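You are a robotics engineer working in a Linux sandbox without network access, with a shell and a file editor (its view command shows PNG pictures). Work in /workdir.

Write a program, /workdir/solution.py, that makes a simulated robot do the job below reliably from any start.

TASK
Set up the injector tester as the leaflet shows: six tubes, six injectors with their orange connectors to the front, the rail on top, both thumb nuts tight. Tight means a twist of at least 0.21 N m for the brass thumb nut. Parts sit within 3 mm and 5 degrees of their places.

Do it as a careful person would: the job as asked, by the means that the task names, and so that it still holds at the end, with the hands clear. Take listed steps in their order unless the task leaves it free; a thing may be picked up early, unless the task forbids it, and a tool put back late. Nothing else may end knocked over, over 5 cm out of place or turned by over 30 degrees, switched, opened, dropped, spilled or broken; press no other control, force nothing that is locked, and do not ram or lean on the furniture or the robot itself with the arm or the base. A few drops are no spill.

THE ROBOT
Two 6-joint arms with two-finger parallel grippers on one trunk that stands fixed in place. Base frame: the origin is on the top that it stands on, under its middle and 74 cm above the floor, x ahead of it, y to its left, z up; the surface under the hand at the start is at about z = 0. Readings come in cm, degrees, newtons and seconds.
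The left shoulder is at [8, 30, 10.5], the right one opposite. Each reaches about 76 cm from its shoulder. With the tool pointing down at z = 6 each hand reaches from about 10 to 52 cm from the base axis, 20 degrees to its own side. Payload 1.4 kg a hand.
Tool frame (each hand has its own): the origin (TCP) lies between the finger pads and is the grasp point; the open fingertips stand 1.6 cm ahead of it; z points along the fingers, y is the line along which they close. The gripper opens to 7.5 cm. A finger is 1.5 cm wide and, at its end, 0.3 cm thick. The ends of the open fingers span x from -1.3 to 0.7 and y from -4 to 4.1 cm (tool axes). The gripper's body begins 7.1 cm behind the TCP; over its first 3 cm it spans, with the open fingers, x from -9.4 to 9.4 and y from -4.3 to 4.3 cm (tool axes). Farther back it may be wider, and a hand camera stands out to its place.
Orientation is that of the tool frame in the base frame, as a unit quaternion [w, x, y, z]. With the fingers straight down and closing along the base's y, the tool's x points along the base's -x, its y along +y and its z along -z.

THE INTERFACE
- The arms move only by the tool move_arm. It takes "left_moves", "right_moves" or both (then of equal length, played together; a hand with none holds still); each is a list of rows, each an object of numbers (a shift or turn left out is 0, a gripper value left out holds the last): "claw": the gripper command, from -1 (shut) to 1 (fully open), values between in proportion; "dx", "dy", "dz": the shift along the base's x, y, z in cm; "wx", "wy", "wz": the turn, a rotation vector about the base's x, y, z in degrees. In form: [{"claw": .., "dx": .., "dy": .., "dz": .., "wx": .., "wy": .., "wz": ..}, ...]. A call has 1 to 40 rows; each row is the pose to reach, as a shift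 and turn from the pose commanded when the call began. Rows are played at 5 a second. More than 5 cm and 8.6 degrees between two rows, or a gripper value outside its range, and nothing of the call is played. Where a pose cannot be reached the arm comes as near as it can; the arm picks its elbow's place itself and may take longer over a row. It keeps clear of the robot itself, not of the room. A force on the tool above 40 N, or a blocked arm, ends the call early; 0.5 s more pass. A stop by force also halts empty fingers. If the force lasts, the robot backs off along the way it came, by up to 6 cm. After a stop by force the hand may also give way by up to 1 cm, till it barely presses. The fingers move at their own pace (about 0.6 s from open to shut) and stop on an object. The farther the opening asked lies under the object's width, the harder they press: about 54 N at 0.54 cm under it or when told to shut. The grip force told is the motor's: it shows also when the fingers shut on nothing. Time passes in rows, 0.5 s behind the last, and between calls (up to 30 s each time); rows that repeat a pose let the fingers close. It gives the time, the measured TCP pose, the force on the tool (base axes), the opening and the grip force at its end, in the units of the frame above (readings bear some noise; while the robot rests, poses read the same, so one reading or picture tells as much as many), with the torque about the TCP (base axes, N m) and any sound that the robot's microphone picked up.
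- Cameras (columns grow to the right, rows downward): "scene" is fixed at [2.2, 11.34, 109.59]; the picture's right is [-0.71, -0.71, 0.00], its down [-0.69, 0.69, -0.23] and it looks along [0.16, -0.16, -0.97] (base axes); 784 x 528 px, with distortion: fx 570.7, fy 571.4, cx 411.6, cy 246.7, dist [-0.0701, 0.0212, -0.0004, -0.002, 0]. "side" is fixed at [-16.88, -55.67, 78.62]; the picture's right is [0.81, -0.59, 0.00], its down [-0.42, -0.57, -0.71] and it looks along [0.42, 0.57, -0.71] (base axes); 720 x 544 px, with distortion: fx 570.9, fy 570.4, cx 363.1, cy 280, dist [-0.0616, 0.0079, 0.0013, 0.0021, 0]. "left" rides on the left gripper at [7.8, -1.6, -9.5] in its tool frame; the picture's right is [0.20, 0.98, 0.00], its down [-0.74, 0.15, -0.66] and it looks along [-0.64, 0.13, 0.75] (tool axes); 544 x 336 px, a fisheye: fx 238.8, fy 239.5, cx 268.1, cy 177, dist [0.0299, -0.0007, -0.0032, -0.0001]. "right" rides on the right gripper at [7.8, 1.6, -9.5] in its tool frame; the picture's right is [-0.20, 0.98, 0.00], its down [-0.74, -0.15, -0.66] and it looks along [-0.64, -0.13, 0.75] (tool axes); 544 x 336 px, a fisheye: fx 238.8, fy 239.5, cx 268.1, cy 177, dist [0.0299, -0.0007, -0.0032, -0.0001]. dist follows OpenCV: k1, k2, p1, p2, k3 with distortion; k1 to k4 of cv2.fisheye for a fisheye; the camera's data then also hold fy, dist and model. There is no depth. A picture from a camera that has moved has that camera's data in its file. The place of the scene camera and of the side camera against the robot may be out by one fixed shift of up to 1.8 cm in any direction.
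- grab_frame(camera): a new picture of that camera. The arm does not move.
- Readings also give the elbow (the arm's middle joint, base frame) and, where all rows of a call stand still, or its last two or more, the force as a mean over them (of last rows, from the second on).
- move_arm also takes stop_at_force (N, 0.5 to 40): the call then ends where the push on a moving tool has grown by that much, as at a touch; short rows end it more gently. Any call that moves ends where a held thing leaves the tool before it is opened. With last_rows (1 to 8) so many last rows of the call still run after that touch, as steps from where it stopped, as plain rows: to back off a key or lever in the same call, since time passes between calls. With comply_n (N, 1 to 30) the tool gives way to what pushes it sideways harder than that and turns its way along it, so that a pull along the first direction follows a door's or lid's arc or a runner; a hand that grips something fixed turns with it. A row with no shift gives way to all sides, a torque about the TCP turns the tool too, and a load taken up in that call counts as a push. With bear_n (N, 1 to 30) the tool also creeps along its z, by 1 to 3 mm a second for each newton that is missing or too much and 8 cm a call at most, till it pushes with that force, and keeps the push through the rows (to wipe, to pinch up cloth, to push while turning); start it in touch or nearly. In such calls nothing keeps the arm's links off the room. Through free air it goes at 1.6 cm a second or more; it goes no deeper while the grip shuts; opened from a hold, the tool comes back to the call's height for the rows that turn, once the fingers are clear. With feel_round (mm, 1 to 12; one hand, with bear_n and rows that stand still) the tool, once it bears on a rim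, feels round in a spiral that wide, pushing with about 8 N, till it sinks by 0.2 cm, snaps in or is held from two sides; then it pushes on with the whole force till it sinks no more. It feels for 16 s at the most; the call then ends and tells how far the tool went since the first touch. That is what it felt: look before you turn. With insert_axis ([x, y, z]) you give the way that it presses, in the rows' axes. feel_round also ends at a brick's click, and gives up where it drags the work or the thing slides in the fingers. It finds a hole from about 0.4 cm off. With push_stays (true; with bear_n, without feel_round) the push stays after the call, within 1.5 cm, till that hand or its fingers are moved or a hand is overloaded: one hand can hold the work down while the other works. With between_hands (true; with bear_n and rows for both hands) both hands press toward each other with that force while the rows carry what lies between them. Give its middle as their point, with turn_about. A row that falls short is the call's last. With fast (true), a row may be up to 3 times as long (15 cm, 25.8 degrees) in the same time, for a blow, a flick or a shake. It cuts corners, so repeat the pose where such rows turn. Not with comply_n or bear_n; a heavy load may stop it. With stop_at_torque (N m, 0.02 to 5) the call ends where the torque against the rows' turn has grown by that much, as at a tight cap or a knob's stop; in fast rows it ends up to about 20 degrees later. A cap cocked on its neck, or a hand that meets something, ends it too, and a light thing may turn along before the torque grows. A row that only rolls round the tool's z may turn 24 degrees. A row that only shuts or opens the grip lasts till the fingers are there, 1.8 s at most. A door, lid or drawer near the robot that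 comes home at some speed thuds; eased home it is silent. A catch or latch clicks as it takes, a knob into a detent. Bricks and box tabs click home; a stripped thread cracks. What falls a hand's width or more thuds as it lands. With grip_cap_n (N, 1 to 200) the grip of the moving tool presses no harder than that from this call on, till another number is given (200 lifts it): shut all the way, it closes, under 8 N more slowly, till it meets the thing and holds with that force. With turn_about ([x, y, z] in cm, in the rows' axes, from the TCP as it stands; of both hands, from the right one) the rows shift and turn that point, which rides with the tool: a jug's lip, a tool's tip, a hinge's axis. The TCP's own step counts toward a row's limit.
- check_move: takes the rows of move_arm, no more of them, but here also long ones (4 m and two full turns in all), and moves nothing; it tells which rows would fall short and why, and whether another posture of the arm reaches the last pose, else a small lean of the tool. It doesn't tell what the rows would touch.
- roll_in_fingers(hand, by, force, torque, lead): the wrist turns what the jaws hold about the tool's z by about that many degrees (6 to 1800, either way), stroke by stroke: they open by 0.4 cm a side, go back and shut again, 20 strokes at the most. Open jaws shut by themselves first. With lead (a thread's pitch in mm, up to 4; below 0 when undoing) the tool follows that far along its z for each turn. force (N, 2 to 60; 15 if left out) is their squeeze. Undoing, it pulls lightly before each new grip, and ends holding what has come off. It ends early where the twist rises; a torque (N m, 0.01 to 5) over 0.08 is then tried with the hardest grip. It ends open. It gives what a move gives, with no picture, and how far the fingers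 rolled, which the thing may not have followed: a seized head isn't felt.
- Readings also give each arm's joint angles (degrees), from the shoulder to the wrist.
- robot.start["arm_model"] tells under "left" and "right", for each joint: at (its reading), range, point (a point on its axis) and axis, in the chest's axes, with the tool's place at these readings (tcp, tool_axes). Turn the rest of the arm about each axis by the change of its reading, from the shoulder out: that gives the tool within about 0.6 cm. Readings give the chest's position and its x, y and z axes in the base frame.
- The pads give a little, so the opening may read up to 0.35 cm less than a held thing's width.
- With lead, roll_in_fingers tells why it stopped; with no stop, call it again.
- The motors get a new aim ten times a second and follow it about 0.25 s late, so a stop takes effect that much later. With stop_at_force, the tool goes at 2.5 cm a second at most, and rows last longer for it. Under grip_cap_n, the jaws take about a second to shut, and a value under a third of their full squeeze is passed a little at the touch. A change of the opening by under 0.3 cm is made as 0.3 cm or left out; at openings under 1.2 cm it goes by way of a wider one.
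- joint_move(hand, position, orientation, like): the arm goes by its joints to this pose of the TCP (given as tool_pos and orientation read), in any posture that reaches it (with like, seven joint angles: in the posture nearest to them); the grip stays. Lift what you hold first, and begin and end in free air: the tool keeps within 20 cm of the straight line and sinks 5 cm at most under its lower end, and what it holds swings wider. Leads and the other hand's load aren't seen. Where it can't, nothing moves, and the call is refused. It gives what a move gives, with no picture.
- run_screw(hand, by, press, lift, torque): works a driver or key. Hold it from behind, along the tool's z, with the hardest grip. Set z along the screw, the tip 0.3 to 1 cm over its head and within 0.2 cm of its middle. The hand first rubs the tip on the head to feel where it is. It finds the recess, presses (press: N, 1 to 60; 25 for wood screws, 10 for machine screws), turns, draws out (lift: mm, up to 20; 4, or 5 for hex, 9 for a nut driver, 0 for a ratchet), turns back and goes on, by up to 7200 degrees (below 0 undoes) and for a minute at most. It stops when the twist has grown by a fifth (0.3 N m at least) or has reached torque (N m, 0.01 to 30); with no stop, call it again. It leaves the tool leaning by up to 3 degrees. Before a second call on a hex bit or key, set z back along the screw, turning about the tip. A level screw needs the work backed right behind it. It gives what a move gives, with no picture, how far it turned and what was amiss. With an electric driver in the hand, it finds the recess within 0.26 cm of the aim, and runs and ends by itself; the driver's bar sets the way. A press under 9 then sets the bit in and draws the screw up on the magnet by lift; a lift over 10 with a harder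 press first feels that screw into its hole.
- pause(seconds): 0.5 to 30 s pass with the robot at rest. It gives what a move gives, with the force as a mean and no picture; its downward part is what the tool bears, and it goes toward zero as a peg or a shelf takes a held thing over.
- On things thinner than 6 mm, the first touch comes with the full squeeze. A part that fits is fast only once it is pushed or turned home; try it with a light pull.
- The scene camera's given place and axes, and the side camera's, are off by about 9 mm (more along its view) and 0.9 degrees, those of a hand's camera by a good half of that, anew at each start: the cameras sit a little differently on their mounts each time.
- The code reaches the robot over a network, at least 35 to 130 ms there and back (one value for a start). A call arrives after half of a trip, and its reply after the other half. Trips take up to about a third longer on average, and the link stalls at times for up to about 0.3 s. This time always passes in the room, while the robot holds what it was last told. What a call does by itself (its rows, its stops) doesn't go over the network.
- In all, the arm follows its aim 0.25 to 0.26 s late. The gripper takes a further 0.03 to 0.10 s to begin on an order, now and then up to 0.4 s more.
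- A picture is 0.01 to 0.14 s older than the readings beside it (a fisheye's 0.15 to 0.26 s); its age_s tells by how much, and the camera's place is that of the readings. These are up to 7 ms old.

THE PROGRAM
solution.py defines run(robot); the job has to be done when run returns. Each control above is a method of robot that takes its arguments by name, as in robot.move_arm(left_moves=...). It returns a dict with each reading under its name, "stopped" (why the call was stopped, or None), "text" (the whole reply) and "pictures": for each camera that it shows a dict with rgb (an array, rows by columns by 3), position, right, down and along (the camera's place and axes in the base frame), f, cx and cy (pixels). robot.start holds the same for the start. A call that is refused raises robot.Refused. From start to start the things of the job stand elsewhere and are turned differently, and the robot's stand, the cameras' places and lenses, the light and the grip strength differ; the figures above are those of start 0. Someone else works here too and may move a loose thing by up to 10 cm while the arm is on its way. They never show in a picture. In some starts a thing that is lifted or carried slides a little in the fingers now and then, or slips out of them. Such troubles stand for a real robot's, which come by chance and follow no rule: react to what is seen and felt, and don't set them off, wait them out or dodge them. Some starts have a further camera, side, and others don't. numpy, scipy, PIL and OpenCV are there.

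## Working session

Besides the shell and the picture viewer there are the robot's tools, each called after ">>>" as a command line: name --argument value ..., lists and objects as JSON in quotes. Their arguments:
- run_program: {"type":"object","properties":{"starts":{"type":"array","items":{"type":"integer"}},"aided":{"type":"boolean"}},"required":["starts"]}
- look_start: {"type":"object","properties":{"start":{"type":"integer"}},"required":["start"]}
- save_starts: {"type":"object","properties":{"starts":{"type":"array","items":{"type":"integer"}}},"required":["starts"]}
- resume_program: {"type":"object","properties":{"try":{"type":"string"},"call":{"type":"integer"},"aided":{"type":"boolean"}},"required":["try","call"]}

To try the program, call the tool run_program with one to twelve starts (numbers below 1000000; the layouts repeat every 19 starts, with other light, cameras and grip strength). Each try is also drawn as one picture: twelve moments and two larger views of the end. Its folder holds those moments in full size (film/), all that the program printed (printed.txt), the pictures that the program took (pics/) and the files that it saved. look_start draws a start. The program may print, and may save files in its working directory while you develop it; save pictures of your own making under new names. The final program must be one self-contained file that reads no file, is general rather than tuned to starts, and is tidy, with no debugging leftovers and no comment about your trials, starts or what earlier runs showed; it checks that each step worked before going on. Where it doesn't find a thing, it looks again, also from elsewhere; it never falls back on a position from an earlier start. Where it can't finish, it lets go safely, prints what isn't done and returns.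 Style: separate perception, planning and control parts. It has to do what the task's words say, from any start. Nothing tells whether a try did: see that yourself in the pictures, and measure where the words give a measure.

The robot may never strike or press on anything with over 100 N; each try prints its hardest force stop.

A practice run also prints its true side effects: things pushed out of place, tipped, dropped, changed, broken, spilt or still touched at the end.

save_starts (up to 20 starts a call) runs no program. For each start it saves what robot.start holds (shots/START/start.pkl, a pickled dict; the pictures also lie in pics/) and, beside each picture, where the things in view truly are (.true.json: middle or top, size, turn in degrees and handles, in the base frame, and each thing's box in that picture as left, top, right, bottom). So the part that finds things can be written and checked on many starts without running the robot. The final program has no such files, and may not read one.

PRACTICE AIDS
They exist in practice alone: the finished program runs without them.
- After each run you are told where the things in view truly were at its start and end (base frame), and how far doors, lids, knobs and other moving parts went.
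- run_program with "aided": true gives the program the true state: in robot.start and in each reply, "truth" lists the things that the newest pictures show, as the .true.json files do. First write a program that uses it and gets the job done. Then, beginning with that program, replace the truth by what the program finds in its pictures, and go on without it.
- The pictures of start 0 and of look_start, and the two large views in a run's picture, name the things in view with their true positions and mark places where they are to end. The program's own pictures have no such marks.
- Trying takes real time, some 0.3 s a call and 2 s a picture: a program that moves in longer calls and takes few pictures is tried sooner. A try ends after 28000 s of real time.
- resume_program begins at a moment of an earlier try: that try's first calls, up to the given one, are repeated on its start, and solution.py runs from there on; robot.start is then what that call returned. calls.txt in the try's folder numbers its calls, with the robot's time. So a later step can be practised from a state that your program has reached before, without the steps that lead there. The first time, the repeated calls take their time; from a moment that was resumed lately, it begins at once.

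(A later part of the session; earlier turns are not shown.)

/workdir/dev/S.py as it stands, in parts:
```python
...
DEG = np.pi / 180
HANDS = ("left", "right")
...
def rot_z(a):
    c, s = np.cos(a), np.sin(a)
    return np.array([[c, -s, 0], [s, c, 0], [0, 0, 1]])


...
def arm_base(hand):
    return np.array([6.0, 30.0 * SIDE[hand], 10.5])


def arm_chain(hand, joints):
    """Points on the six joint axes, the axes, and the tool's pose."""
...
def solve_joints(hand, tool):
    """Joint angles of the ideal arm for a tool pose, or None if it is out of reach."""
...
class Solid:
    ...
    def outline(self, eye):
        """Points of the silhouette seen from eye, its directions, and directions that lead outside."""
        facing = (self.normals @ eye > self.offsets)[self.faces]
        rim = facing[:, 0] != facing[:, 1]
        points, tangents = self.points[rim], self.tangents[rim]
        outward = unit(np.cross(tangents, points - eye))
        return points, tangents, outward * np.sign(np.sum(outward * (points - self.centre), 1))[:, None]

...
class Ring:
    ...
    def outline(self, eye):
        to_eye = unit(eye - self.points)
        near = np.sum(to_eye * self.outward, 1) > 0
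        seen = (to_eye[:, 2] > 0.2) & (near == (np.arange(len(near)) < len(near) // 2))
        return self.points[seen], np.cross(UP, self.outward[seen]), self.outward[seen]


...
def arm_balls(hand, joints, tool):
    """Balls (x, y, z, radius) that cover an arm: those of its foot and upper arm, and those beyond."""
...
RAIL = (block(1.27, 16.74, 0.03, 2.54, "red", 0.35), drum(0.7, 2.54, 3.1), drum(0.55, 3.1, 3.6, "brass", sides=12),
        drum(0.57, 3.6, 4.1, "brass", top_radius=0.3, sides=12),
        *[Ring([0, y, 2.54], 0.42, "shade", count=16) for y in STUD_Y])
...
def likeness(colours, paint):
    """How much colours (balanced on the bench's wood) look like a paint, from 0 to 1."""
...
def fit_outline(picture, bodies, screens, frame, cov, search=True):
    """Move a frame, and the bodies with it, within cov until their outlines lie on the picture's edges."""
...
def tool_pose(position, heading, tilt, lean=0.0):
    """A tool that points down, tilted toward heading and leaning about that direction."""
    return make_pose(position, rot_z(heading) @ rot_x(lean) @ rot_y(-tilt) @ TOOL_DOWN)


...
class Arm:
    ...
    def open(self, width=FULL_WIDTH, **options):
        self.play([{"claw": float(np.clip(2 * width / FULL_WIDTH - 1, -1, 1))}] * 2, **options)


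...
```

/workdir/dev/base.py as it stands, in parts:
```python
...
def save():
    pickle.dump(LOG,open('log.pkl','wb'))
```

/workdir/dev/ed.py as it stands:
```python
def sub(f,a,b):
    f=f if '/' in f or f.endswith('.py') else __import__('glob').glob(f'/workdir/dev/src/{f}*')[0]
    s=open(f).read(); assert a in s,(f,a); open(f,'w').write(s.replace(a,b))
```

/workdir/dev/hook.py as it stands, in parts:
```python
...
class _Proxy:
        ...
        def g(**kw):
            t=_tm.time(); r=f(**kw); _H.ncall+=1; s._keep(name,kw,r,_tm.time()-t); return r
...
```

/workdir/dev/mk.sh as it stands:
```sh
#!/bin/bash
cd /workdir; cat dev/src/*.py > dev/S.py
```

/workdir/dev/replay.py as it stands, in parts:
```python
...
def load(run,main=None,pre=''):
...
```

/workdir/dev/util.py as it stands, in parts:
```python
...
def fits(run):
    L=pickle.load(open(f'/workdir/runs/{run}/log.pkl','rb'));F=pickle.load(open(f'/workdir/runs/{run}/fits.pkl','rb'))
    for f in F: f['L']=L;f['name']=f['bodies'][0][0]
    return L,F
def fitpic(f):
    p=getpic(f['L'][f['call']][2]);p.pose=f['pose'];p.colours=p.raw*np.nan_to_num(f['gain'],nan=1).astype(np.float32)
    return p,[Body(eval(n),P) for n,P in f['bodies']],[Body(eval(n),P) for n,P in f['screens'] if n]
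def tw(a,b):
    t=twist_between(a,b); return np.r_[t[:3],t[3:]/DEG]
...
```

```bash
cd /workdir; python3 -c "
from PIL import Image
im=Image.open('runs/015_start12/film.png');print(im.size)
im.resize((1100,int(im.size[1]*1100/im.size[0])),Image.LANCZOS).save('v/a.png')
import pickle
L=pickle.load(open('runs/015_start12/log.pkl','rb'))
import collections
c=collections.Counter()
for i,(n,kw,r,dt) in enumerate(L):
    for l in r.get('text','').split('\n'):
        if not l.startswith(('left_','right_','chest','time_s')) and n!='grab_frame': c[l[:150]]+=1
for k,v in c.most_common(20): print(v,k)
"; cat dev/world.py dev/t_plan.py
```

```text
(1280, 1000)
62 left joints allow a turn about the tool's z of: [80.0, -160.0]
46 left joints allow a turn about the tool's z of: [200.0, -50.0]
44 right joints allow a turn about the tool's z of: [190.0, -50.0]
42 left joints allow a turn about the tool's z of: [90.0, -150.0]
41 left joints allow a turn about the tool's z of: [50.0, -200.0]
38 right joints allow a turn about the tool's z of: [60.0, -180.0]
34 right joints allow a turn about the tool's z of: [50.0, -190.0]
31 right joints allow a turn about the tool's z of: [70.0, -170.0]
26 right joints allow a turn about the tool's z of: [120.0, -130.0]
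25 left joints allow a turn about the tool's z of: [70.0, -170.0]
17 left joints allow a turn about the tool's z of: [80.0, -170.0]
16 left joints allow a turn about the tool's z of: [120.0, -120.0]
16 right joints allow a turn about the tool's z of: [60.0, -170.0]
14 right joints allow a turn about the tool's z of: [110.0, -130.0]
12 left joints allow a turn about the tool's z of: [140.0, -110.0]
8 right joints allow a turn about the tool's z of: [150.0, -90.0]
8 right joints allow a turn about the tool's z of: [40.0, -200.0]
7 left joints allow a turn about the tool's z of: [60.0, -180.0]
7 left joints allow a turn about the tool's z of: [60.0, -170.0]
6 left joints allow a turn about the tool's z of: [120.0, -130.0]
from util import *
NM={'measuring tube':TUBES,'fuel injector':INJECTORS,'red fuel rail':RAILS,'brass thumb nut':NUTS,'injector holder':HOLDERS}
ST={0:(32,0),1:(31.5,5),2:(32,-5),3:(31.5,6),4:(32,-4),5:(31,-5),6:(31.5,5),7:(31.5,5),8:(31,-4),9:(31.5,24.7),10:(31.5,-4.5),11:(31,-5.5),12:(31.5,4.5),13:(21.5,-4.2),14:(31.5,-25),15:(31.5,5),16:(31.5,-4.5),17:(31.5,-5),18:(26,28.9)}
LF={0:(57,4,7),1:(54,-4,-8),2:(59,-17,3),3:(55,-2,4),4:(57,-9,0),5:(53,2,0),6:(55,16,-7),7:(57,17,1),8:(57,-12,0),9:(57,16,-3),10:(58,-9,-2),11:(59,-5,-2),12:(53,-8,-2),13:(44,-9,-4),14:(53,-30,5),15:(55,10,-4),16:(55,-8,-1),17:(57,-11,5),18:(49,18,2)}
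def truepose(t):
    k=NM[t['name']];c=t['centre'];p=make_pose([c[0],c[1],t['foot_top_z'][0]],rot_z((t['yaw']+90)*DEG))
    return p@make_pose([.75,0,0]) if k is INJECTORS else p
def world(s):
    b=Bench(Calibration());b.calibration.restart(make_pose([*ST[s],0]))
    T=json.load(open(f'/workdir/shots/{s}/pics/000_scene.true.json'))['things']
    b.things=[Thing(NM[t['name']],truepose(t)) for t in T if t['name'] in NM]+[Thing(LEAFLETS,make_pose([*LF[s][:2],0],rot_z(LF[s][2]*DEG)))]
    return b
def hd(tool):
    y=tool[:3,1];az=np.arctan2(-y[0],y[1]);return round(az/DEG),round(np.arctan2(tool[:3,2]@[np.cos(az),np.sin(az),0],-tool[2,2])/DEG)
from world import *
import sys,S
Z=np.zeros((0,4))
if 'bulb' in sys.argv: GRIPS[INJECTORS]=Grip(6.2,.6,1.38,range(0,61,6),3,1.6,range(-180,180,15))
for s in [int(a) for a in sys.argv[1:] if a.isdigit()]:
    b=world(s);t0=time.time();print(s,end=' ')
    for k,order in ((TUBES,(5,0,4,3,2,1)),(INJECTORS,(0,1,2,3,4,5)),(RAILS,(0,)),(NUTS,(0,1))):
        for slot in order:
            best=None
            for th in sorted(b.loose(k),key=lambda t:np.linalg.norm(t.position-b.seat(k,slot)[:3,3]) if k is NUTS else t.position[0]):
                ps=[plan_transfer(Space(h,b.calibration,b.obstacles(th),Z,GRIPS[k].width+PICK_PLAY),Space(h,b.calibration,b.obstacles(th),Z,GRIPS[k].width+RELEASE_PLAY),th,b.seat(k,slot)) for h in HANDS]
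                best=min([p for p in ps+[best] if p],key=lambda p:p.cost,default=None)
                if best and best.cost<9: break
            if best: print(f'{best.hand[0]}{hd(best.pick.tool)[0]}>{hd(best.place.tool)[0]}t{hd(best.place.tool)[1]}c{best.cost:.0f}',end=' ');b.things.remove(best.thing)
            else: print('NONE',end=' ');b.things.remove(b.loose(k)[0])
            b.put(k,slot,b.seat(k,slot))
        print('|',end=' ')
    print(round(time.time()-t0))
```

View /workdir/v/a.png

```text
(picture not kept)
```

```bash
cd /workdir/dev; cat util.py | head -60; python3 -c "
from util import *
L=pickle.load(open('../runs/015_start10/log.pkl','rb'))
r=L[45][2];print(r['text'])
for h in HANDS:
    j=DEG*np.delete(np.array(r[h+'_joint angles']),2);p,a,t=arm_chain(h,j);print(h,p.round(1),t[:3,3])
    globals()[h]=np.vstack(arm_balls(h,j,t))
d=cdist(left[:,:3],right[:,:3]);g=d-left[:,3:]-right[:,3];i,k=np.unravel_index(g.argmin(),g.shape);print(g.min(),i,k,left[i],right[k])
for rad in (24,28,32,36):
    hd=105*DEG;t=tool_pose(arm_base('left')+rot_z(hd)@[rad,0,14.5],hd,26*DEG);j=solve_joints('left',t);print(rad,j/DEG,arm_chain('left',j)[0][2])
"
```

```text
from S import *
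import pickle,json,glob,time
np.set_printoptions(suppress=True,linewidth=170,precision=3)
def joints(r,h): return np.array(r[h+'_joint angles'])[[0,1,3,4,5,6]]*DEG
def toolpose(r,h):
    o=r[h+'_orientation']; return make_pose(r[h+'_tool_pos'],Rotation.from_quat(o[1:]+o[:1]).as_matrix())
def draw(pic,outs,sc=3,edges=True,gamma=1.0):
    a=(255*np.clip(pic.raw,0,1)**gamma).astype(np.uint8)[:,:,::-1]
    a=cv2.resize(a,None,fx=sc,fy=sc,interpolation=cv2.INTER_CUBIC)
    for o in outs:
        if not len(o): continue
        off,cl=o.edges(2)
        for p,f,c in zip(o.pixels,off,cl):
            good=abs(f)<1.2 and c>0.15
            cv2.circle(a,tuple(int(v) for v in ((p+.5)*sc-.5)*16),16 if sc>1.5 else 8,(0,255,0) if good else (255,0,255),-1,cv2.LINE_AA,4)
    return a[::-1,::-1].copy() if pic.fisheye else a
def mont(ims,cols,out):
    H=max(i.shape[0] for i in ims);W=max(i.shape[1] for i in ims)
    ims=[cv2.copyMakeBorder(i,0,H-i.shape[0],0,W-i.shape[1],0) for i in ims]
    while len(ims)%cols: ims.append(ims[0]*0)
    cv2.imwrite(out,np.vstack([np.hstack(ims[i:i+cols]) for i in range(0,len(ims),cols)]))
def getpic(r):
    c,p=list(r['pictures'].items())[0]; return Picture({**p,'rgb':cv2.imdecode(p['rgb'],1)})
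def views(run):
    L=pickle.load(open(f'/workdir/runs/{run}/log.pkl','rb'));V,stand=pickle.load(open(f'/workdir/runs/{run}/views.pkl','rb'));g={}
    for v in V:
        v['pic']=p=getpic(L[v['call']][2]);v['truth']=L[0][2]['truth'];v['stand']=stand;v['run']=run
        if 'h' in v: p.pose=v['tool']@v['mount']
        g[v.get('h')]=v['gain']=p.balance(stand[1,3],g.get(v.get('h')))
    return V
def crop(pic,pt,half,out=300,ols=()):
    c=pic.pixels(np.array(pt,float));r=half*pic.focal[0]/np.linalg.norm(pt-pic.pose[:3,3]);sc=out/2/r;sg=-1 if pic.fisheye else 1
    M=np.array([[sg*sc,0,out/2-sg*sc*c[0]],[0,sg*sc,out/2-sg*sc*c[1]]])
    a=cv2.warpAffine((255*np.clip(pic.colours,0,1)).astype(np.uint8)[:,:,::-1],M,(out,out),flags=cv2.INTER_CUBIC)
    for o in ols:
        if len(o):
            for p,f,c in zip(o.pixels,*o.edges(2)): cv2.circle(a,tuple(int(v) for v in 16*(M@[*p,1])),10,(0,255,0) if abs(f)<1.2 and c>.15 else (255,0,255),-1,cv2.LINE_AA,4)
    return a
def fits(run):
    L=pickle.load(open(f'/workdir/runs/{run}/log.pkl','rb'));F=pickle.load(open(f'/workdir/runs/{run}/fits.pkl','rb'))
    for f in F: f['L']=L;f['name']=f['bodies'][0][0]
    return L,F
def fitpic(f):
    p=getpic(f['L'][f['call']][2]);p.pose=f['pose'];p.colours=p.raw*np.nan_to_num(f['gain'],nan=1).astype(np.float32)
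    return p,[Body(eval(n),P) for n,P in f['bodies']],[Body(eval(n),P) for n,P in f['screens'] if n]
def tw(a,b):
    t=twist_between(a,b); return np.r_[t[:3],t[3:]/DEG]
def show_(ims,cols):
    import os
    if os.path.exists('/workdir/v/a.png'): os.remove('/workdir/v/a.png')
    mont(ims,cols,'/workdir/v/a.png')
time_s: 193.2
left_tool_pos: [-0.41, 51.65, 24.94]
left_orientation: [-0.108, 0.787, -0.575, -0.196]
left_wrist_force: [-0.5, -0.3, -0.9]
left_wrist_torque: [0.0, 0.03, -0.02]
left_gripper_width: 7.51
left_grasp_force: 0.0
left_joint angles: [-103.5, -16.6, 0.0, 90.2, 81.1, 94.9, 3.0]
left_elbow: [7.3, 24.59, 35.8]
right_tool_pos: [18.71, 14.76, 14.73]
right_orientation: [0.305, -0.109, 0.944, 0.057]
right_wrist_force: [-0.6, -4.2, -1.4]
right_wrist_torque: [0.0, -0.01, -0.04]
right_gripper_width: 7.51
right_grasp_force: 0.0
right_joint angles: [80.9, 32.5, 0.0, 59.8, 69.9, 121.9, 62.6]
right_elbow: [8.6, -13.99, 32.81]
right hand out of reach, approached as far as the arm can: row 16 (row 16: the arm would meet the other arm; short by 0.4 cm and 0.0 degrees)
right joints allow a turn about the tool's z of: [50.0, 0.0]
chest position: [-0.0, 0.0, 10.49]
chest axes: [[1.0, 0.0, 0.0], [0.0, 1.0, 0.0], [0.0, 0.0, 1.0]]
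left [[ 6.  30.  10.5]
 [ 5.5 31.9 10.5]
 [ 7.3 24.6 35.8]
 [ 2.2 45.8 48.5]
 [ 1.5 48.9 41.8]
 [ 1.5 48.9 41.8]] [-0.421 51.645 24.907]
right [[  6.  -30.   10.5]
 [  6.3 -28.   10.5]
 [  8.6 -14.   32.8]
 [ 12.5  10.4  37.8]
 [ 12.8  12.6  30.7]
 [ 12.8  12.6  30.7]] [18.707 14.74  14.705]
0.996453326383592 12 19 [ 7.294 24.611 35.8    4.   ] [13.806 18.736 32.719  4.3  ]
24 [-105.     -14.298   88.497   79.801   90.      -0.   ] [ 7.17  25.634 36.082]
28 [-105.      -6.266   82.174   78.092   90.      -0.   ] [ 6.228 29.149 36.742]
32 [-105.       2.273   73.987   77.74    90.      -0.   ] [ 5.211 32.943 36.879]
36 [-105.      11.64    63.274   79.086   90.      -0.   ] [ 4.104 37.077 36.357]
```

```bash
cd /workdir; python3 -c "
from PIL import Image
W,H=294,198
m=Image.new('RGB',(W*5,H*4))
for s in range(19):
    m.paste(Image.open(f'shots/{s}/pics/000_scene.png').convert('RGB').resize((W,H),Image.LANCZOS),(W*(s%5),H*(s//5)))
m.save('v/a.png')"
```

```text
(no output)
```

View /workdir/v/a.png

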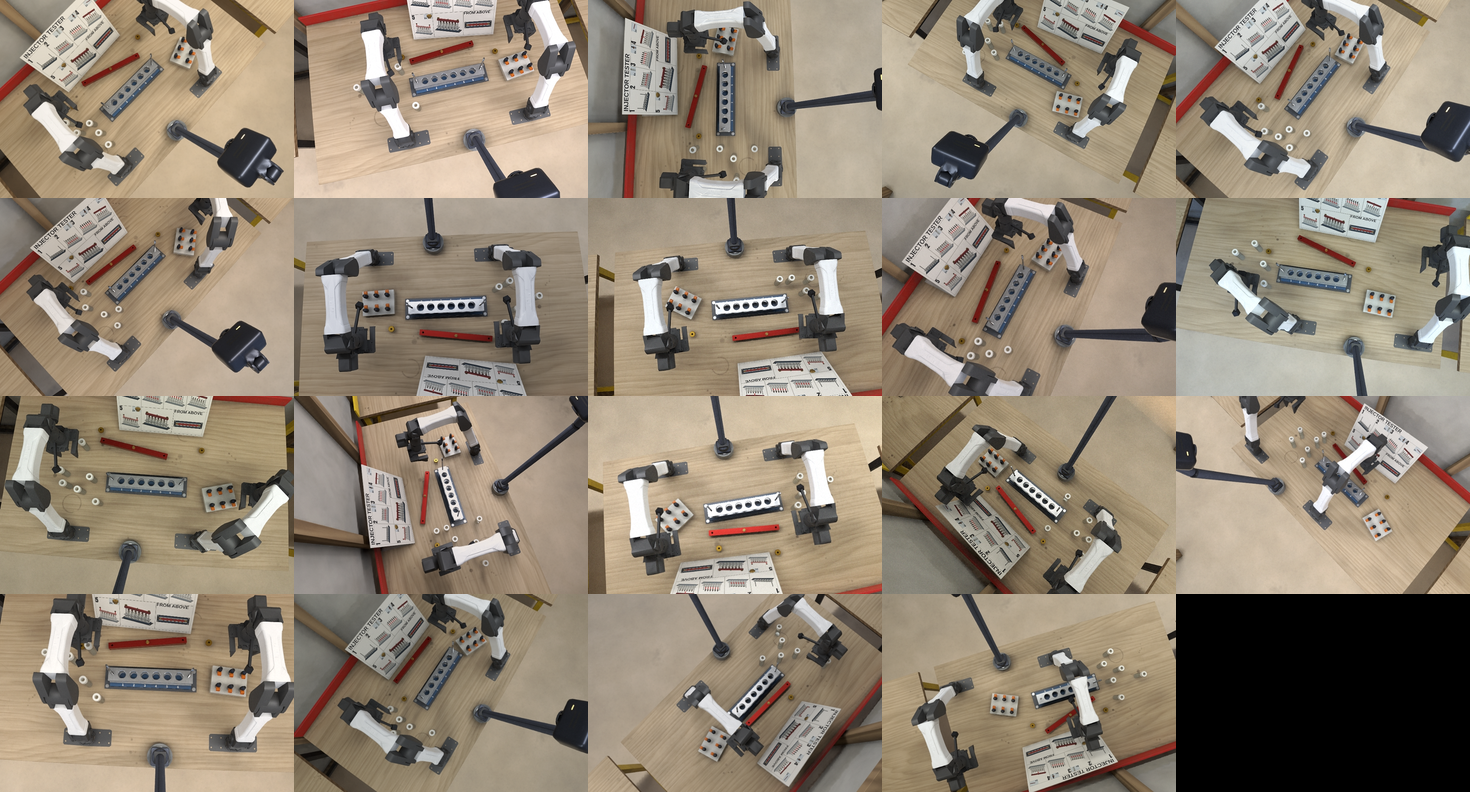

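```bash
cd /workdir; grep -E "^\[(39[5-9]|4[0-4][0-9]|45[01])\]" runs/015_start12/notes.txt | cut -c1-170; cat dev/crops.py; cd runs/015_start12; python3 ../../dev/crops.py 0,0,1088,672,0.6,2 o0421_load.jpg o0422_watch.jpg o0448_watch.jpg o0451_placed.jpg
```

```text
[395] look right 1703 0.85 [-0.02 -0.05 -0.04 -0.   -0.23 -0.  ]
[395] check injector 3 0.92 114  [ 0.01 -0.02  0.01 -0.09  0.14  0.49] ([30.8, 2.7, 13.8], -90.0, 0, [10.4, 17.2])
[395] == PLAN rail 0 left 4.47 [42.43  3.46 -0.23] [ 0.05 -0.59 -0.81] [ 0.1  -0.58 -0.81]
[401] look left 827 0.76 [-0.1   0.01 -0.17 -0.15  0.06  0.17]
[401] pick rail 0.63 157 [ 0.12 -0.22  0.03 -0.03 -0.01 -0.19]
[403] look left 744 0.52 [-0.06  0.06 -0.16  0.06 -0.13  0.2 ]
[403] pick rail 0.66 154 [-0.03 -0.22 -0.01 -0.02 -0.06  0.01]
[405] look left 748 0.56 [-0.03  0.1  -0.08  0.   -0.07  0.21]
[405] pick rail 0.68 145 [ 0.06 -0.14  0.02  0.02 -0.04 -0.02]
[407] gripped 1.30 [-0.3  1.8  3.8] 52.6
[409] look left 801 0.74 [ 0.07  0.11 -0.11 -0.26  0.19  0.22]
[409] load 0.30 128 [ 0.02 -0.    0.02 -1.93  0.11 -2.56] SLID 0.65 [ 0.52  0.01  0.14 -0.47  0.15  0.17]
[412] watcher 60 (np.float64(0.01629551998898993), array([-23.82, -10.79,   8.62]))
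[416] look left 358 0.80 [ 0.1  -0.07  0.04 -0.35  0.19  0.  ]
[416] load 0.65 133 [ 0.01  0.01 -0.   -0.29  0.09  0.38] or 0.63 [ 0.05  0.01 -0.05 -0.24 -0.04  0.48]
[417] look right 1409 0.90 [ 0.06  0.15 -0.08 -0.19  0.18 -0.26]
[417] watch 0.57 235 [ 0.17  0.02 -0.12  0.08 -0.41  0.29]
[417] align [-0.26  0.36  0.47  0.58 -0.07 -0.13] ([31.1, 5.4, 24.0], -90.0, 1, [21.7, 26.3])
[421] look left 364 0.78 [ 0.08 -0.12  0.07 -0.31  0.24  0.11]
[421] load 0.61 133 [-0.02  0.01 -0.01 -0.46  0.08  0.27] or 0.62 [-0.05  0.01  0.01 -0.47  0.12  0.22]
[422] look right 1405 0.89 [ 0.04  0.13 -0.09 -0.19  0.06 -0.19]
[422] watch 0.60 240 [ 0.31  0.01  0.16  0.19 -1.55  0.49]
[422] align [-0.02 -0.02 -0.37 -1.23 -0.37 -0.44] ([31.4, 5.0, 23.4], -90.0, 1, [21.3, 25.6])
[427] look left 373 0.80 [ 0.07 -0.09  0.01 -0.37  0.11  0.06]
[427] load 0.52 136 [-0.09  0.01 -0.08 -0.68  0.62  0.5 ] or 0.56 [-0.17  0.01 -0.03 -0.78  1.01  0.07]
[428] look right 1414 0.90 [ 0.04  0.13 -0.08 -0.25  0.08 -0.17]
[428] watch 0.51 238 [ 0.05  0.01  0.09  0.45 -0.42  0.04]
[428] align [ 0.06  0.14  0.29  0.68  0.33 -0.3 ] ([31.5, 5.1, 23.9], -90.0, 2, [21.3, 26.4])
[432] look left 370 0.78 [ 0.12 -0.05  0.05 -0.37  0.21 -0.02]
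[432] load 0.57 135 [-0.05  0.01 -0.04 -0.92  0.45  0.17] or 0.58 [-0.11  0.01  0.02 -1.1   0.81 -0.13]
[433] look right 1412 0.90 [ 0.05  0.12 -0.08 -0.25  0.09 -0.17]
[433] watch 0.56 255 [ 0.25 -0.02  0.27 -0.13 -1.59  0.57]
[433] align [ 0.03 -0.01 -0.36 -0.88 -0.98  0.28] ([31.4, 5.0, 23.5], -89.0, 1, [21.1, 25.8])
[436]   down [-0.1   0.07  4.98  0.15  0.18  0.16] [ 3.7 -3.4 -0.7] 
[437]   down [-0.04  0.1   4.58  0.23  0.27  0.14] [ 2.8 -2.7 -0.4] 
[438]   down [ 0.02 -0.05  4.32  0.16  0.14  0.01] [ 2.9 -1.2 -0.2] 
[439]   down [ 0.03 -0.02  4.03 -0.13 -0.46 -0.23] [-3.2  1.3 -7.1] 
[440]   down [ 0.08  0.02  3.01  0.07  0.   -0.19] [ 4.  -1.4 -1.6] 
[441]   down [ 0.05 -0.    2.17 -0.06 -0.12  0.01] [ 3.1 -2.3 -1.6] 
[442]   down [ 0.07  0.01  1.25 -0.06 -0.11  0.01] [-1.3  0.6 -6.3] 
[443]   down [ 0.   -0.06  0.89  0.03 -0.19  0.04] [ 2.6 -1.9 -1.3] 
[444]   down [ 0.11  0.04  0.62 -0.13 -0.14  0.19] [-1.5 -0.2 -5. ] 
[445]   down [ 0.02 -0.05  0.25 -0.15 -0.17  0.12] [ 2.9 -2.5 -1.4] 
[446]   down [ 0.03 -0.03 -0.08 -0.13 -0.15  0.19] [ 4.1 -2.1 -0.5] 
[447] look left 306 0.86 [ 0.1  -0.01  0.06 -0.29  0.21  0.23]
[447] load 0.45 134 [-0.11  0.01 -0.09 -0.8   0.54  1.02] SLID 0.62 [-0.38  0.01  0.14 -1.32  1.75 -0.1 ]
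[448] look right 1051 0.84 [ 0.05  0.07 -0.04 -0.17  0.1  -0.19]
[448] watch 0.91 223 [ 0.12 -0.03 -0.17 -0.1  -0.45  0.72]
[448] lowered 0 [ 0.1  -0.05  0.29  1.67 -0.14  0.28] ([31.5, 5.0, 18.4], -90.0, 2, [15.9, 20.8])
[451] look left 545 0.43 [ 0.04  0.02  0.01 -0.28  0.02  0.1 ]
[451] look left 546 0.42 [ 0.04 -0.01 -0.   -0.4   0.01  0.21]
[451] check rail 0 0.66 133 LOOSE [ 0.58 -0.3  -0.49  0.36 -7.74  0.22] ([31.5, 5.0, 18.0], -90.0, 0, [16.0, 20.1])
[451] NOT SEATED
[451] == PLAN thumb nut 0 left 4.65 [55.26 17.3   0.01] [ 0.26 -0.43 -0.87] [ 0.49 -0.09 -0.87]
import sys,cv2,numpy as np,os
from util import mont
x0,y0,w,h,sc,cols=[float(a) for a in sys.argv[1].split(',')];ims=[]
if os.path.exists('/workdir/v/a.png'): os.remove('/workdir/v/a.png')
for f in sys.argv[2:]:
    a=cv2.resize(cv2.imread(f)[int(y0):int(y0+h),int(x0):int(x0+w)],None,fx=sc,fy=sc,interpolation=cv2.INTER_AREA if sc<1 else cv2.INTER_CUBIC);cv2.putText(a,os.path.basename(f)[1:-4],(3,12),0,.45,(0,255,255));ims.append(a)
mont(ims,int(cols),'/workdir/v/a.png')
```

View /workdir/v/a.png

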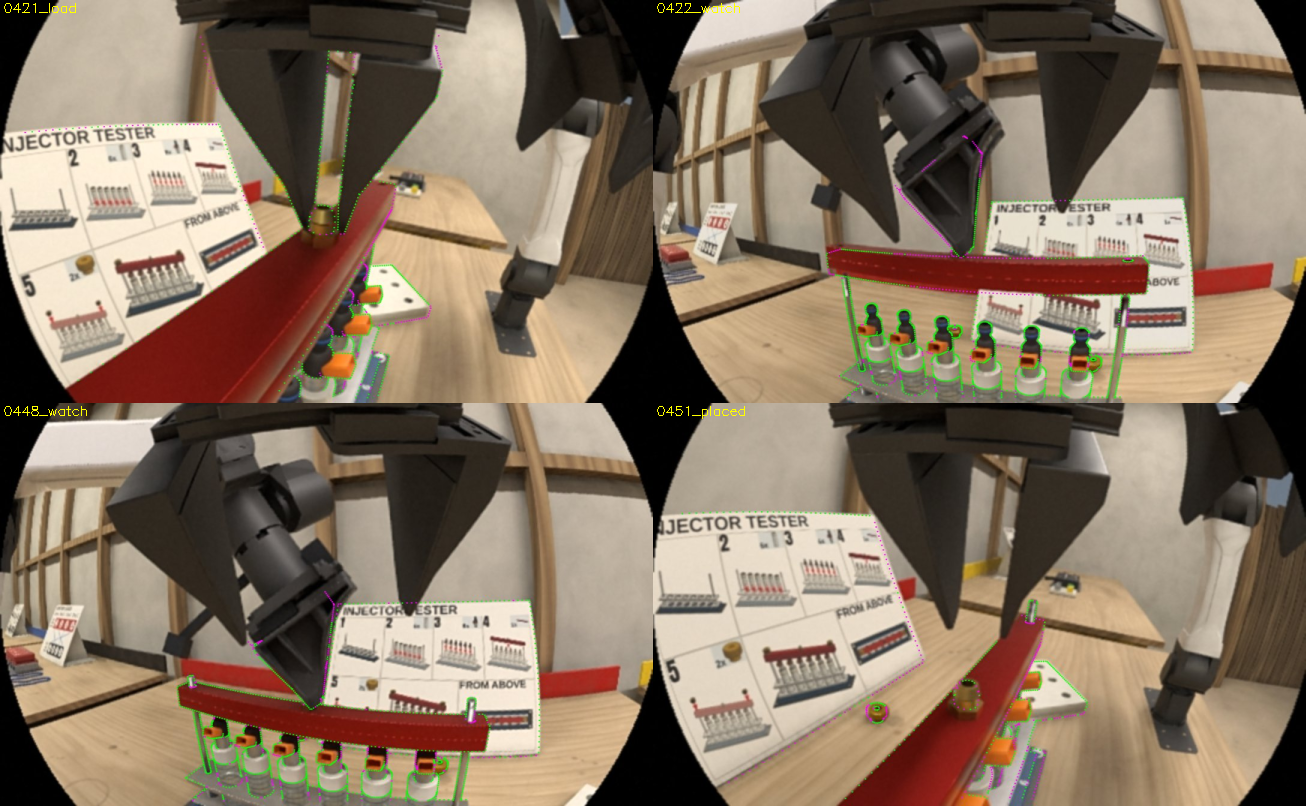

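```bash
cd /workdir; cat dev/geo.py dev/rail2.py; cd runs/015_start12; python3 ../../dev/crops.py 250,320,480,352,1.3,2 o0405_pick.jpg o0421_load.jpg o0447_load.jpg o0451_placed.jpg
```

```text
from util import *
from scipy.spatial import cKDTree
def allpts(shape): return np.vstack([p.points for p in shape])
def refine(build,g,obs,prior,reach=2,free=None,g0=None):
    """obs: list of dict(pic,pose,cov,screens,args,pose0); one GN step on g and the poses (Schur)."""
    keys=free or list(g);n=len(keys);H=np.diag([1/prior.get(k,prior['*'])**2 for k in keys]);b=-H@np.array([g[k]-(g0 or g)[k] for k in keys]);st=[];rs=[];cache={}
    for o in obs:
        a=o.get('args',())
        if a not in cache:
            sh=build(g,*a);P=allpts(sh);D=[]
            for k in keys:
                for e in (1e-6,-1e-6):
                    Q=allpts(build({**g,k:g[k]+e},*a))
                    if Q.shape==P.shape and abs(Q-P).max()<1e-3: D.append((Q-P)/e);break
                else: D.append(P*0)
            cache[a]=sh,cKDTree(P),np.stack(D,-1)
        sh,tree,D=cache[a]
        ol=Outline(o['pic'],[Body(sh,o['pose'])],o['screens'],o['pose'])
        if len(ol)<8: st.append(None);continue
        off,cl=ol.edges(reach);idx=tree.query(transform(inverse(o['pose']),ol.points))[1]
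        Jp=np.einsum('ni,nij->nj',ol.normals,ol.motion);Jg=np.einsum('ni,nik->nk',Jp[:,:3],D[idx]);w=cl/(1+(off/reach/.35)**2)/EDGE_NOISE**2
        Pr=np.linalg.inv(o['cov']);A=np.linalg.inv(Jp.T*w@Jp+Pr);B=Jp.T*w@Jg;c=Jp.T@(w*off)-Pr@twist_between(o['pose0'],o['pose'])
        H+=Jg.T*w@Jg-B.T@A@B;b+=Jg.T@(w*off)-B.T@A@c;st.append((A,B,c));rs+=list(off[cl>.15])
    d=np.linalg.solve(H,b)
    for o,s in zip(obs,st):
        if s: o['pose']=o['pose']@from_twist(s[0]@(s[2]-s[1]@d))
    print('med',round(np.median(np.abs(rs)),3),len(rs),end='; ',flush=True)
    return {**g,**{k:g[k]+v for k,v in zip(keys,d)}}
def show(g): print({k:round(float(v),3) for k,v in g.items()})
from geo import *
import sys
def rail(g):
    h,c,z=g['hx'],g['c'],g['z1'];sec=np.array([(-h,c),(-h+c,0),(h-c,0),(h,c),(h,z-c),(h-c,z),(-h+c,z),(-h,z-c)])
    return (Solid(*[np.c_[sec[:,0],np.full(8,y),sec[:,1]] for y in (-g['hy'],g['hy'])],'red',.35),drum(g['r1'],z,g['z2'],'brass',sides=6),drum(g['r2'],g['z2'],g['z3'],'brass',sides=12),drum(g['r3'],g['z3'],g['z4'],'brass',top_radius=g['r4'],sides=12),*[Ring([0,s*g['yh'],g['zh']],g['rh'],'shade',count=16) for s in (1,-1)])
def nut(g): return (drum(g['r0'],0,g['z0'],'brass'),drum(g['r1'],g['z0'],g['z1'],'brass'),drum(g['r1'],g['z1'],g['z2'],'brass',top_radius=g['r2']),Ring([0,0,g['zh']],g['rh'],'shade',count=16))
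K=dict(rail=('red fuel rail',rail,dict(hx=1.3,c=.05,hy=16.8,z1=2.6,r1=.8,z2=3.1,r2=.45,z3=3.5,r3=.5,z4=4.1,r4=.4,yh=15.2,zh=2.6,rh=.46),('hx','yh','z4')),
 nut=('brass thumb nut',nut,dict(r0=.95,z0=.8,r1=1.39,z1=1.8,z2=1.9,r2=1.28,zh=1.9,rh=.42),('r1','z2')))
kind=sys.argv[1];name,build,g0,fixed=K[kind];g=dict(g0);obs=[]
for v in views('006_start1')+views('006_start7'):
    if 'h' not in v: continue
    p=v['pic']
    for i,t in enumerate(v['truth']):
        if t['name']!=name: continue
        c=np.array(t['centre']);pose=make_pose([c[0],c[1],0],rot_z((t['yaw']+90)*DEG))
        if (v['tag']!=name) if kind=='rail' else (np.linalg.norm(c-p.pose[:3,3])>22 or not p.shows(p.pixels(c),15)): continue
        scr=[Body(gripper_shape(v['h'],7.5),v['tool'])];m=fit_body(p,build(g),pose,on_bench(pose,.8,1.5),scr)
        if m.quality>.45: obs.append(dict(pic=p,pose=m.pose,pose0=make_pose([*m.pose[:2,3],0],rot_z(yaw_of(m.pose))),screens=scr,cov=on_bench(pose,.5,1,.25,.4)))
if kind=='rail':
  L,F=fits('011_start10');last=0
  for f in F:
    if f['name']=='RAIL' and f['call'] in (5,9,12,19,20,31,32) and f['call']!=last:
        p,B,Sc=fitpic(f);P=f['result']@inverse(f['frame'])@B[0].pose;last=f['call'];m=fit_body(p,build(g),P,spread(.4,1),Sc);obs.append(dict(pic=p,pose=m.pose,pose0=P,screens=Sc,cov=spread(.6,1)))
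for it in range(12): g=refine(build,g,obs,{'*':.1,'c':.03},3 if it<5 else 2,g0=g0,free=[k for k in g if k not in fixed])
print();show(g);print(len(obs),np.array([tw(o['pose0'],o['pose'])[2] for o in obs]))
if kind=='rail':
  print(np.array([tw(o['pose0'],o['pose']) for o in obs[-4:]]))
  show_([crop(o['pic'],transform(o['pose'],q),h,280,[Outline(o['pic'],[Body(build(g),o['pose'])],o['screens'],o['pose'])]) for o in (obs[0],obs[-6],obs[-2],obs[-1]) for q,h in (([0,15.2,1.5],2.6),([0,0,2.5],2.2))],4)
else: show_([crop(o['pic'],transform(o['pose'],UP),2,200,[Outline(o['pic'],[Body(build(g),o['pose'])],o['screens'],o['pose'])]) for o in obs[:20:2]],5)
```

View /workdir/v/a.png

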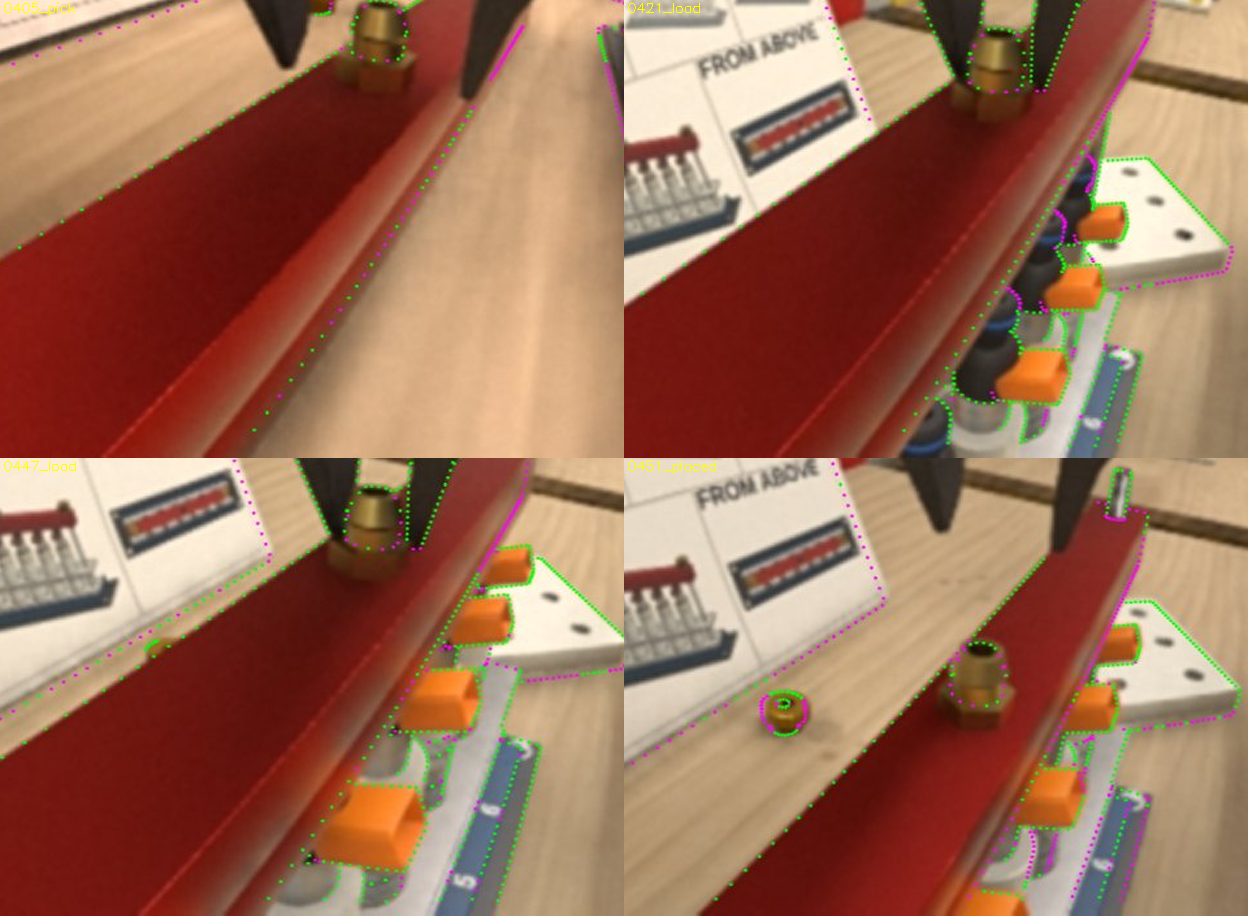

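```bash
cd /workdir/dev
python3 - <<'E'
from ed import sub
sub('20','''        facing = (self.normals @ eye > self.offsets)[self.faces]
        rim = facing[:, 0] != facing[:, 1]
''','''        heights = (self.normals @ eye - self.offsets)[self.faces]
        rim = (heights.min(1) <= 0) & (heights.max(1) > self.glare * np.linalg.norm(self.points - eye, axis=1))
''')
sub('20','''        self.paint = paint
        n = len(lower)''','''        self.paint, self.glare = paint, GLARE.get(paint, 0.0)
        n = len(lower)''')
sub('20','''class Solid:
''','''# Seen at less than this sine, a face of this paint mirrors its surroundings and shows no outline.
GLARE = {"red": 0.3}


class Solid:
''')
sub('40','''                least = 0.3 * likeness(inner[rows], "glass") if paint == "white" else 0
''','''                least = 0.3 * likeness(inner[rows], ALSO_BEHIND[paint]) if paint in ALSO_BEHIND else 0
''')
sub('40','''def dip(''','''# The bench's ledge is red and the leaflet white too, so against these any edge counts a little.
ALSO_BEHIND = {"white": "glass", "red": "red"}


def dip(''')
E
./mk.sh; cat > t4.py <<'E'
from util import *
import S
for run in ('015_start12','012_start10'):
  L,F=fits(run);last=0
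  for f in F:
    if f['name']=='RAIL' and f['call']!=last:
        last=f['call'];p,B,Sc=fitpic(f);print(f['call'],round(f['q'],2),tw(f['frame'],f['result']).round(2),end=' | ')
        for g in (.2,.3,.4):
            RAIL[0].glare=g;m=fit_outline(p,B,Sc,f['frame'],f['cov']);print(round(m.quality,2),m.count,tw(f['frame'],m.pose).round(2) if g==.3 else '',end=' ')
        print()
E
python3 t4.py
```

```text
401 0.63 [ 0.12 -0.22  0.03 -0.03 -0.01 -0.19] | 0.88 90  0.85 75 [ 0.11 -0.19  0.04  0.01 -0.   -0.17] 0.8 56  
403 0.66 [-0.03 -0.22 -0.01 -0.02 -0.06  0.01] | 0.85 84  0.84 58 [-0.08 -0.08  0.04  0.01 -0.03  0.01] 0.85 47  
405 0.68 [ 0.06 -0.14  0.02  0.02 -0.04 -0.02] | 0.84 90  0.89 57 [ 0.02 -0.06  0.05  0.02 -0.03 -0.1 ] 0.89 47  
409 0.3 [ 0.02 -0.    0.02 -1.93  0.11 -2.56] | 0.72 65  0.68 47 [ 0.18 -0.03  0.18  1.46  0.16 -1.25] 0.48 42  
416 0.65 [ 0.01  0.01 -0.   -0.29  0.09  0.38] | 0.87 69  0.87 53 [ 0.01  0.01 -0.   -0.14  0.06  0.42] 0.84 49  
417 0.57 [ 0.17  0.02 -0.12  0.08 -0.41  0.29] | 0.91 201  0.95 129 [ 0.12  0.02 -0.15 -0.03 -0.09  0.28] 0.95 129  
421 0.61 [-0.02  0.01 -0.01 -0.46  0.08  0.27] | 0.87 70  0.85 53 [-0.02  0.   -0.02 -0.09  0.    0.3 ] 0.84 50  
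422 0.6 [ 0.31  0.01  0.16  0.19 -1.55  0.49] | 0.61 222  0.52 147 [ 0.28 -0.01  0.14 -0.12 -1.48  0.6 ] 0.52 147  
427 0.52 [-0.09  0.01 -0.08 -0.68  0.62  0.5 ] | 0.72 74  0.72 57 [-0.09  0.01 -0.08 -0.05  0.    0.97] 0.74 54  
428 0.51 [ 0.05  0.01  0.09  0.45 -0.42  0.04] | 0.92 200  0.95 129 [-0.07 -0.01  0.01  0.17  0.35  0.08] 0.95 129  
432 0.57 [-0.05  0.01 -0.04 -0.92  0.45  0.17] | 0.74 74  0.77 56 [-0.05  0.01 -0.05 -0.18 -0.01  0.5 ] 0.75 53  
433 0.56 [ 0.25 -0.02  0.27 -0.13 -1.59  0.57] | 0.55 251  0.49 151 [ 0.24 -0.03  0.24 -0.2  -1.64  0.62] 0.49 150  
447 0.45 [-0.11  0.01 -0.09 -0.8   0.54  1.02] | 0.68 80  0.64 66 [-0.12  0.01 -0.11  0.32 -0.21  1.45] 0.66 64  
448 0.91 [ 0.12 -0.03 -0.17 -0.1  -0.45  0.72] | 0.92 224  0.92 224 [ 0.12 -0.03 -0.17 -0.1  -0.46  0.74] 0.9 178  
451 0.45 [ 0.03  0.01 -0.02  0.02 -0.07 -0.01] | 0.6 84  0.63 79 [ 0.02  0.02 -0.01  0.05  0.04 -0.01] 0.62 76  
5 0.82 [-0.08 -0.2  -0.12 -0.09 -0.04 -0.4 ] | 0.82 193  0.91 161 [-0.08 -0.19 -0.12 -0.09 -0.04 -0.38] 0.87 108  
7 0.81 [-0.02  0.12 -0.01  0.02 -0.02 -0.03] | 0.81 189  0.89 140 [-0.02  0.12 -0.    0.06 -0.03  0.03] 0.86 113  
9 0.83 [-0.15  0.07 -0.03 -0.06 -0.02  0.06] | 0.83 193  0.92 136 [-0.15  0.07 -0.04 -0.07 -0.02  0.06] 0.9 111  
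13 0.77 [ 0.04  0.01 -0.01 -0.4   0.15  0.25] | 0.77 192  0.9 135 [ 0.04  0.01 -0.01 -0.45  0.18  0.21] 0.87 104  
20 0.79 [ 0.16  0.01  0.17 -0.34  0.73 -0.34] | 0.79 192  0.83 141 [ 0.15  0.02  0.12 -1.16  0.38 -0.54] 0.78 106  
21 0.92 [-0.12 -0.08  0.25 -1.06  0.53  0.41] | 0.78 116  0.78 116 [-0.02  0.02  0.12  0.01 -0.1  -0.1 ] 0.78 116  
23 0.82 [ 0.01  0.    0.02  0.04 -0.01  0.03] | 0.82 192  0.88 137 [0.01 0.   0.02 0.03 0.01 0.02] 0.85 105  
24 0.92 [-0.12 -0.08  0.24 -1.14  0.51  0.42] | 0.79 116  0.79 116 [-0.02  0.02  0.09 -0.08 -0.11 -0.09] 0.79 116  
26 0.81 [ 0.01  0.    0.    0.08 -0.05 -0.05] | 0.81 192  0.89 138 [ 0.    0.    0.01  0.08 -0.02 -0.05] 0.9 105  
27 0.92 [-0.13 -0.08  0.22 -1.15  0.52  0.43] | 0.78 116  0.78 116 [-0.03  0.02  0.08 -0.09 -0.08 -0.07] 0.78 116  
29 0.83 [ 0.    0.   -0.    0.09 -0.02 -0.07] | 0.83 192  0.92 138 [ 0.    0.   -0.    0.07 -0.01 -0.08] 0.89 104  
30 0.91 [-0.13 -0.08  0.24 -1.13  0.52  0.42] | 0.78 116  0.78 116 [-0.02  0.02  0.09 -0.05 -0.08 -0.07] 0.78 116  
32 0.82 [ 0.    0.    0.    0.12 -0.05 -0.09] | 0.82 192  0.91 138 [ 0.    0.    0.    0.12 -0.05 -0.09] 0.89 104  
33 0.92 [-0.14 -0.07  0.21 -1.09  0.64  0.47] | 0.78 116  0.78 116 [-0.03  0.02  0.06 -0.03  0.03 -0.02] 0.78 116  
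35 0.8 [ 0.    0.   -0.    0.15 -0.01 -0.1 ] | 0.8 192  0.88 139 [ 0.    0.   -0.01  0.02 -0.05 -0.12] 0.87 105  
36 0.92 [-0.14 -0.08  0.21 -1.12  0.64  0.48] | 0.79 116  0.79 116 [-0.04  0.02  0.06 -0.04  0.04 -0.02] 0.79 116  
42 0.79 [-0.01 -0.    0.01 -0.14 -0.43 -0.1 ] | 0.79 193  0.86 140 [-0.01 -0.    0.01 -0.11 -0.4  -0.1 ] 0.85 105  
43 0.62 [-0.08 -0.03  0.17 -0.7   0.04  0.04] | 0.79 116  0.79 116 [-0.02  0.02  0.08 -0.07 -0.11 -0.08] 0.79 116  
48 0.75 [ 0.01  0.01 -0.01 -0.3   0.03 -0.03] | 0.76 188  0.82 137 [ 0.01  0.01 -0.02 -0.39  0.01 -0.08] 0.8 106  
49 0.36 [-0.06 -0.    0.07 -0.4  -0.05 -0.09] | 0.74 113  0.74 113 [-0.02  0.01  0.03 -0.1  -0.02 -0.04] 0.74 113  
54 0.68 [ 0.01 -0.    0.01 -0.17 -0.13 -0.11] | 0.78 187  0.89 137 [ 0.01  0.   -0.   -0.34 -0.12 -0.14] 0.84 100  
55 0.66 [-0.04 -0.01  0.04 -0.31 -0.07 -0.05] | 0.73 183  0.74 123 [-0.03 -0.    0.03 -0.21 -0.08 -0.06] 0.74 123  
59 0.65 [ 0.01  0.01 -0.01 -0.02  0.52 -0.19] | 0.78 187  0.86 140 [ 0.01  0.01 -0.03 -0.48  0.43 -0.33] 0.81 103  
60 0.64 [-0.07 -0.01  0.02 -0.33  0.12 -0.  ] | 0.72 189  0.74 123 [-0.05  0.    0.   -0.19  0.07 -0.03] 0.74 123  
```

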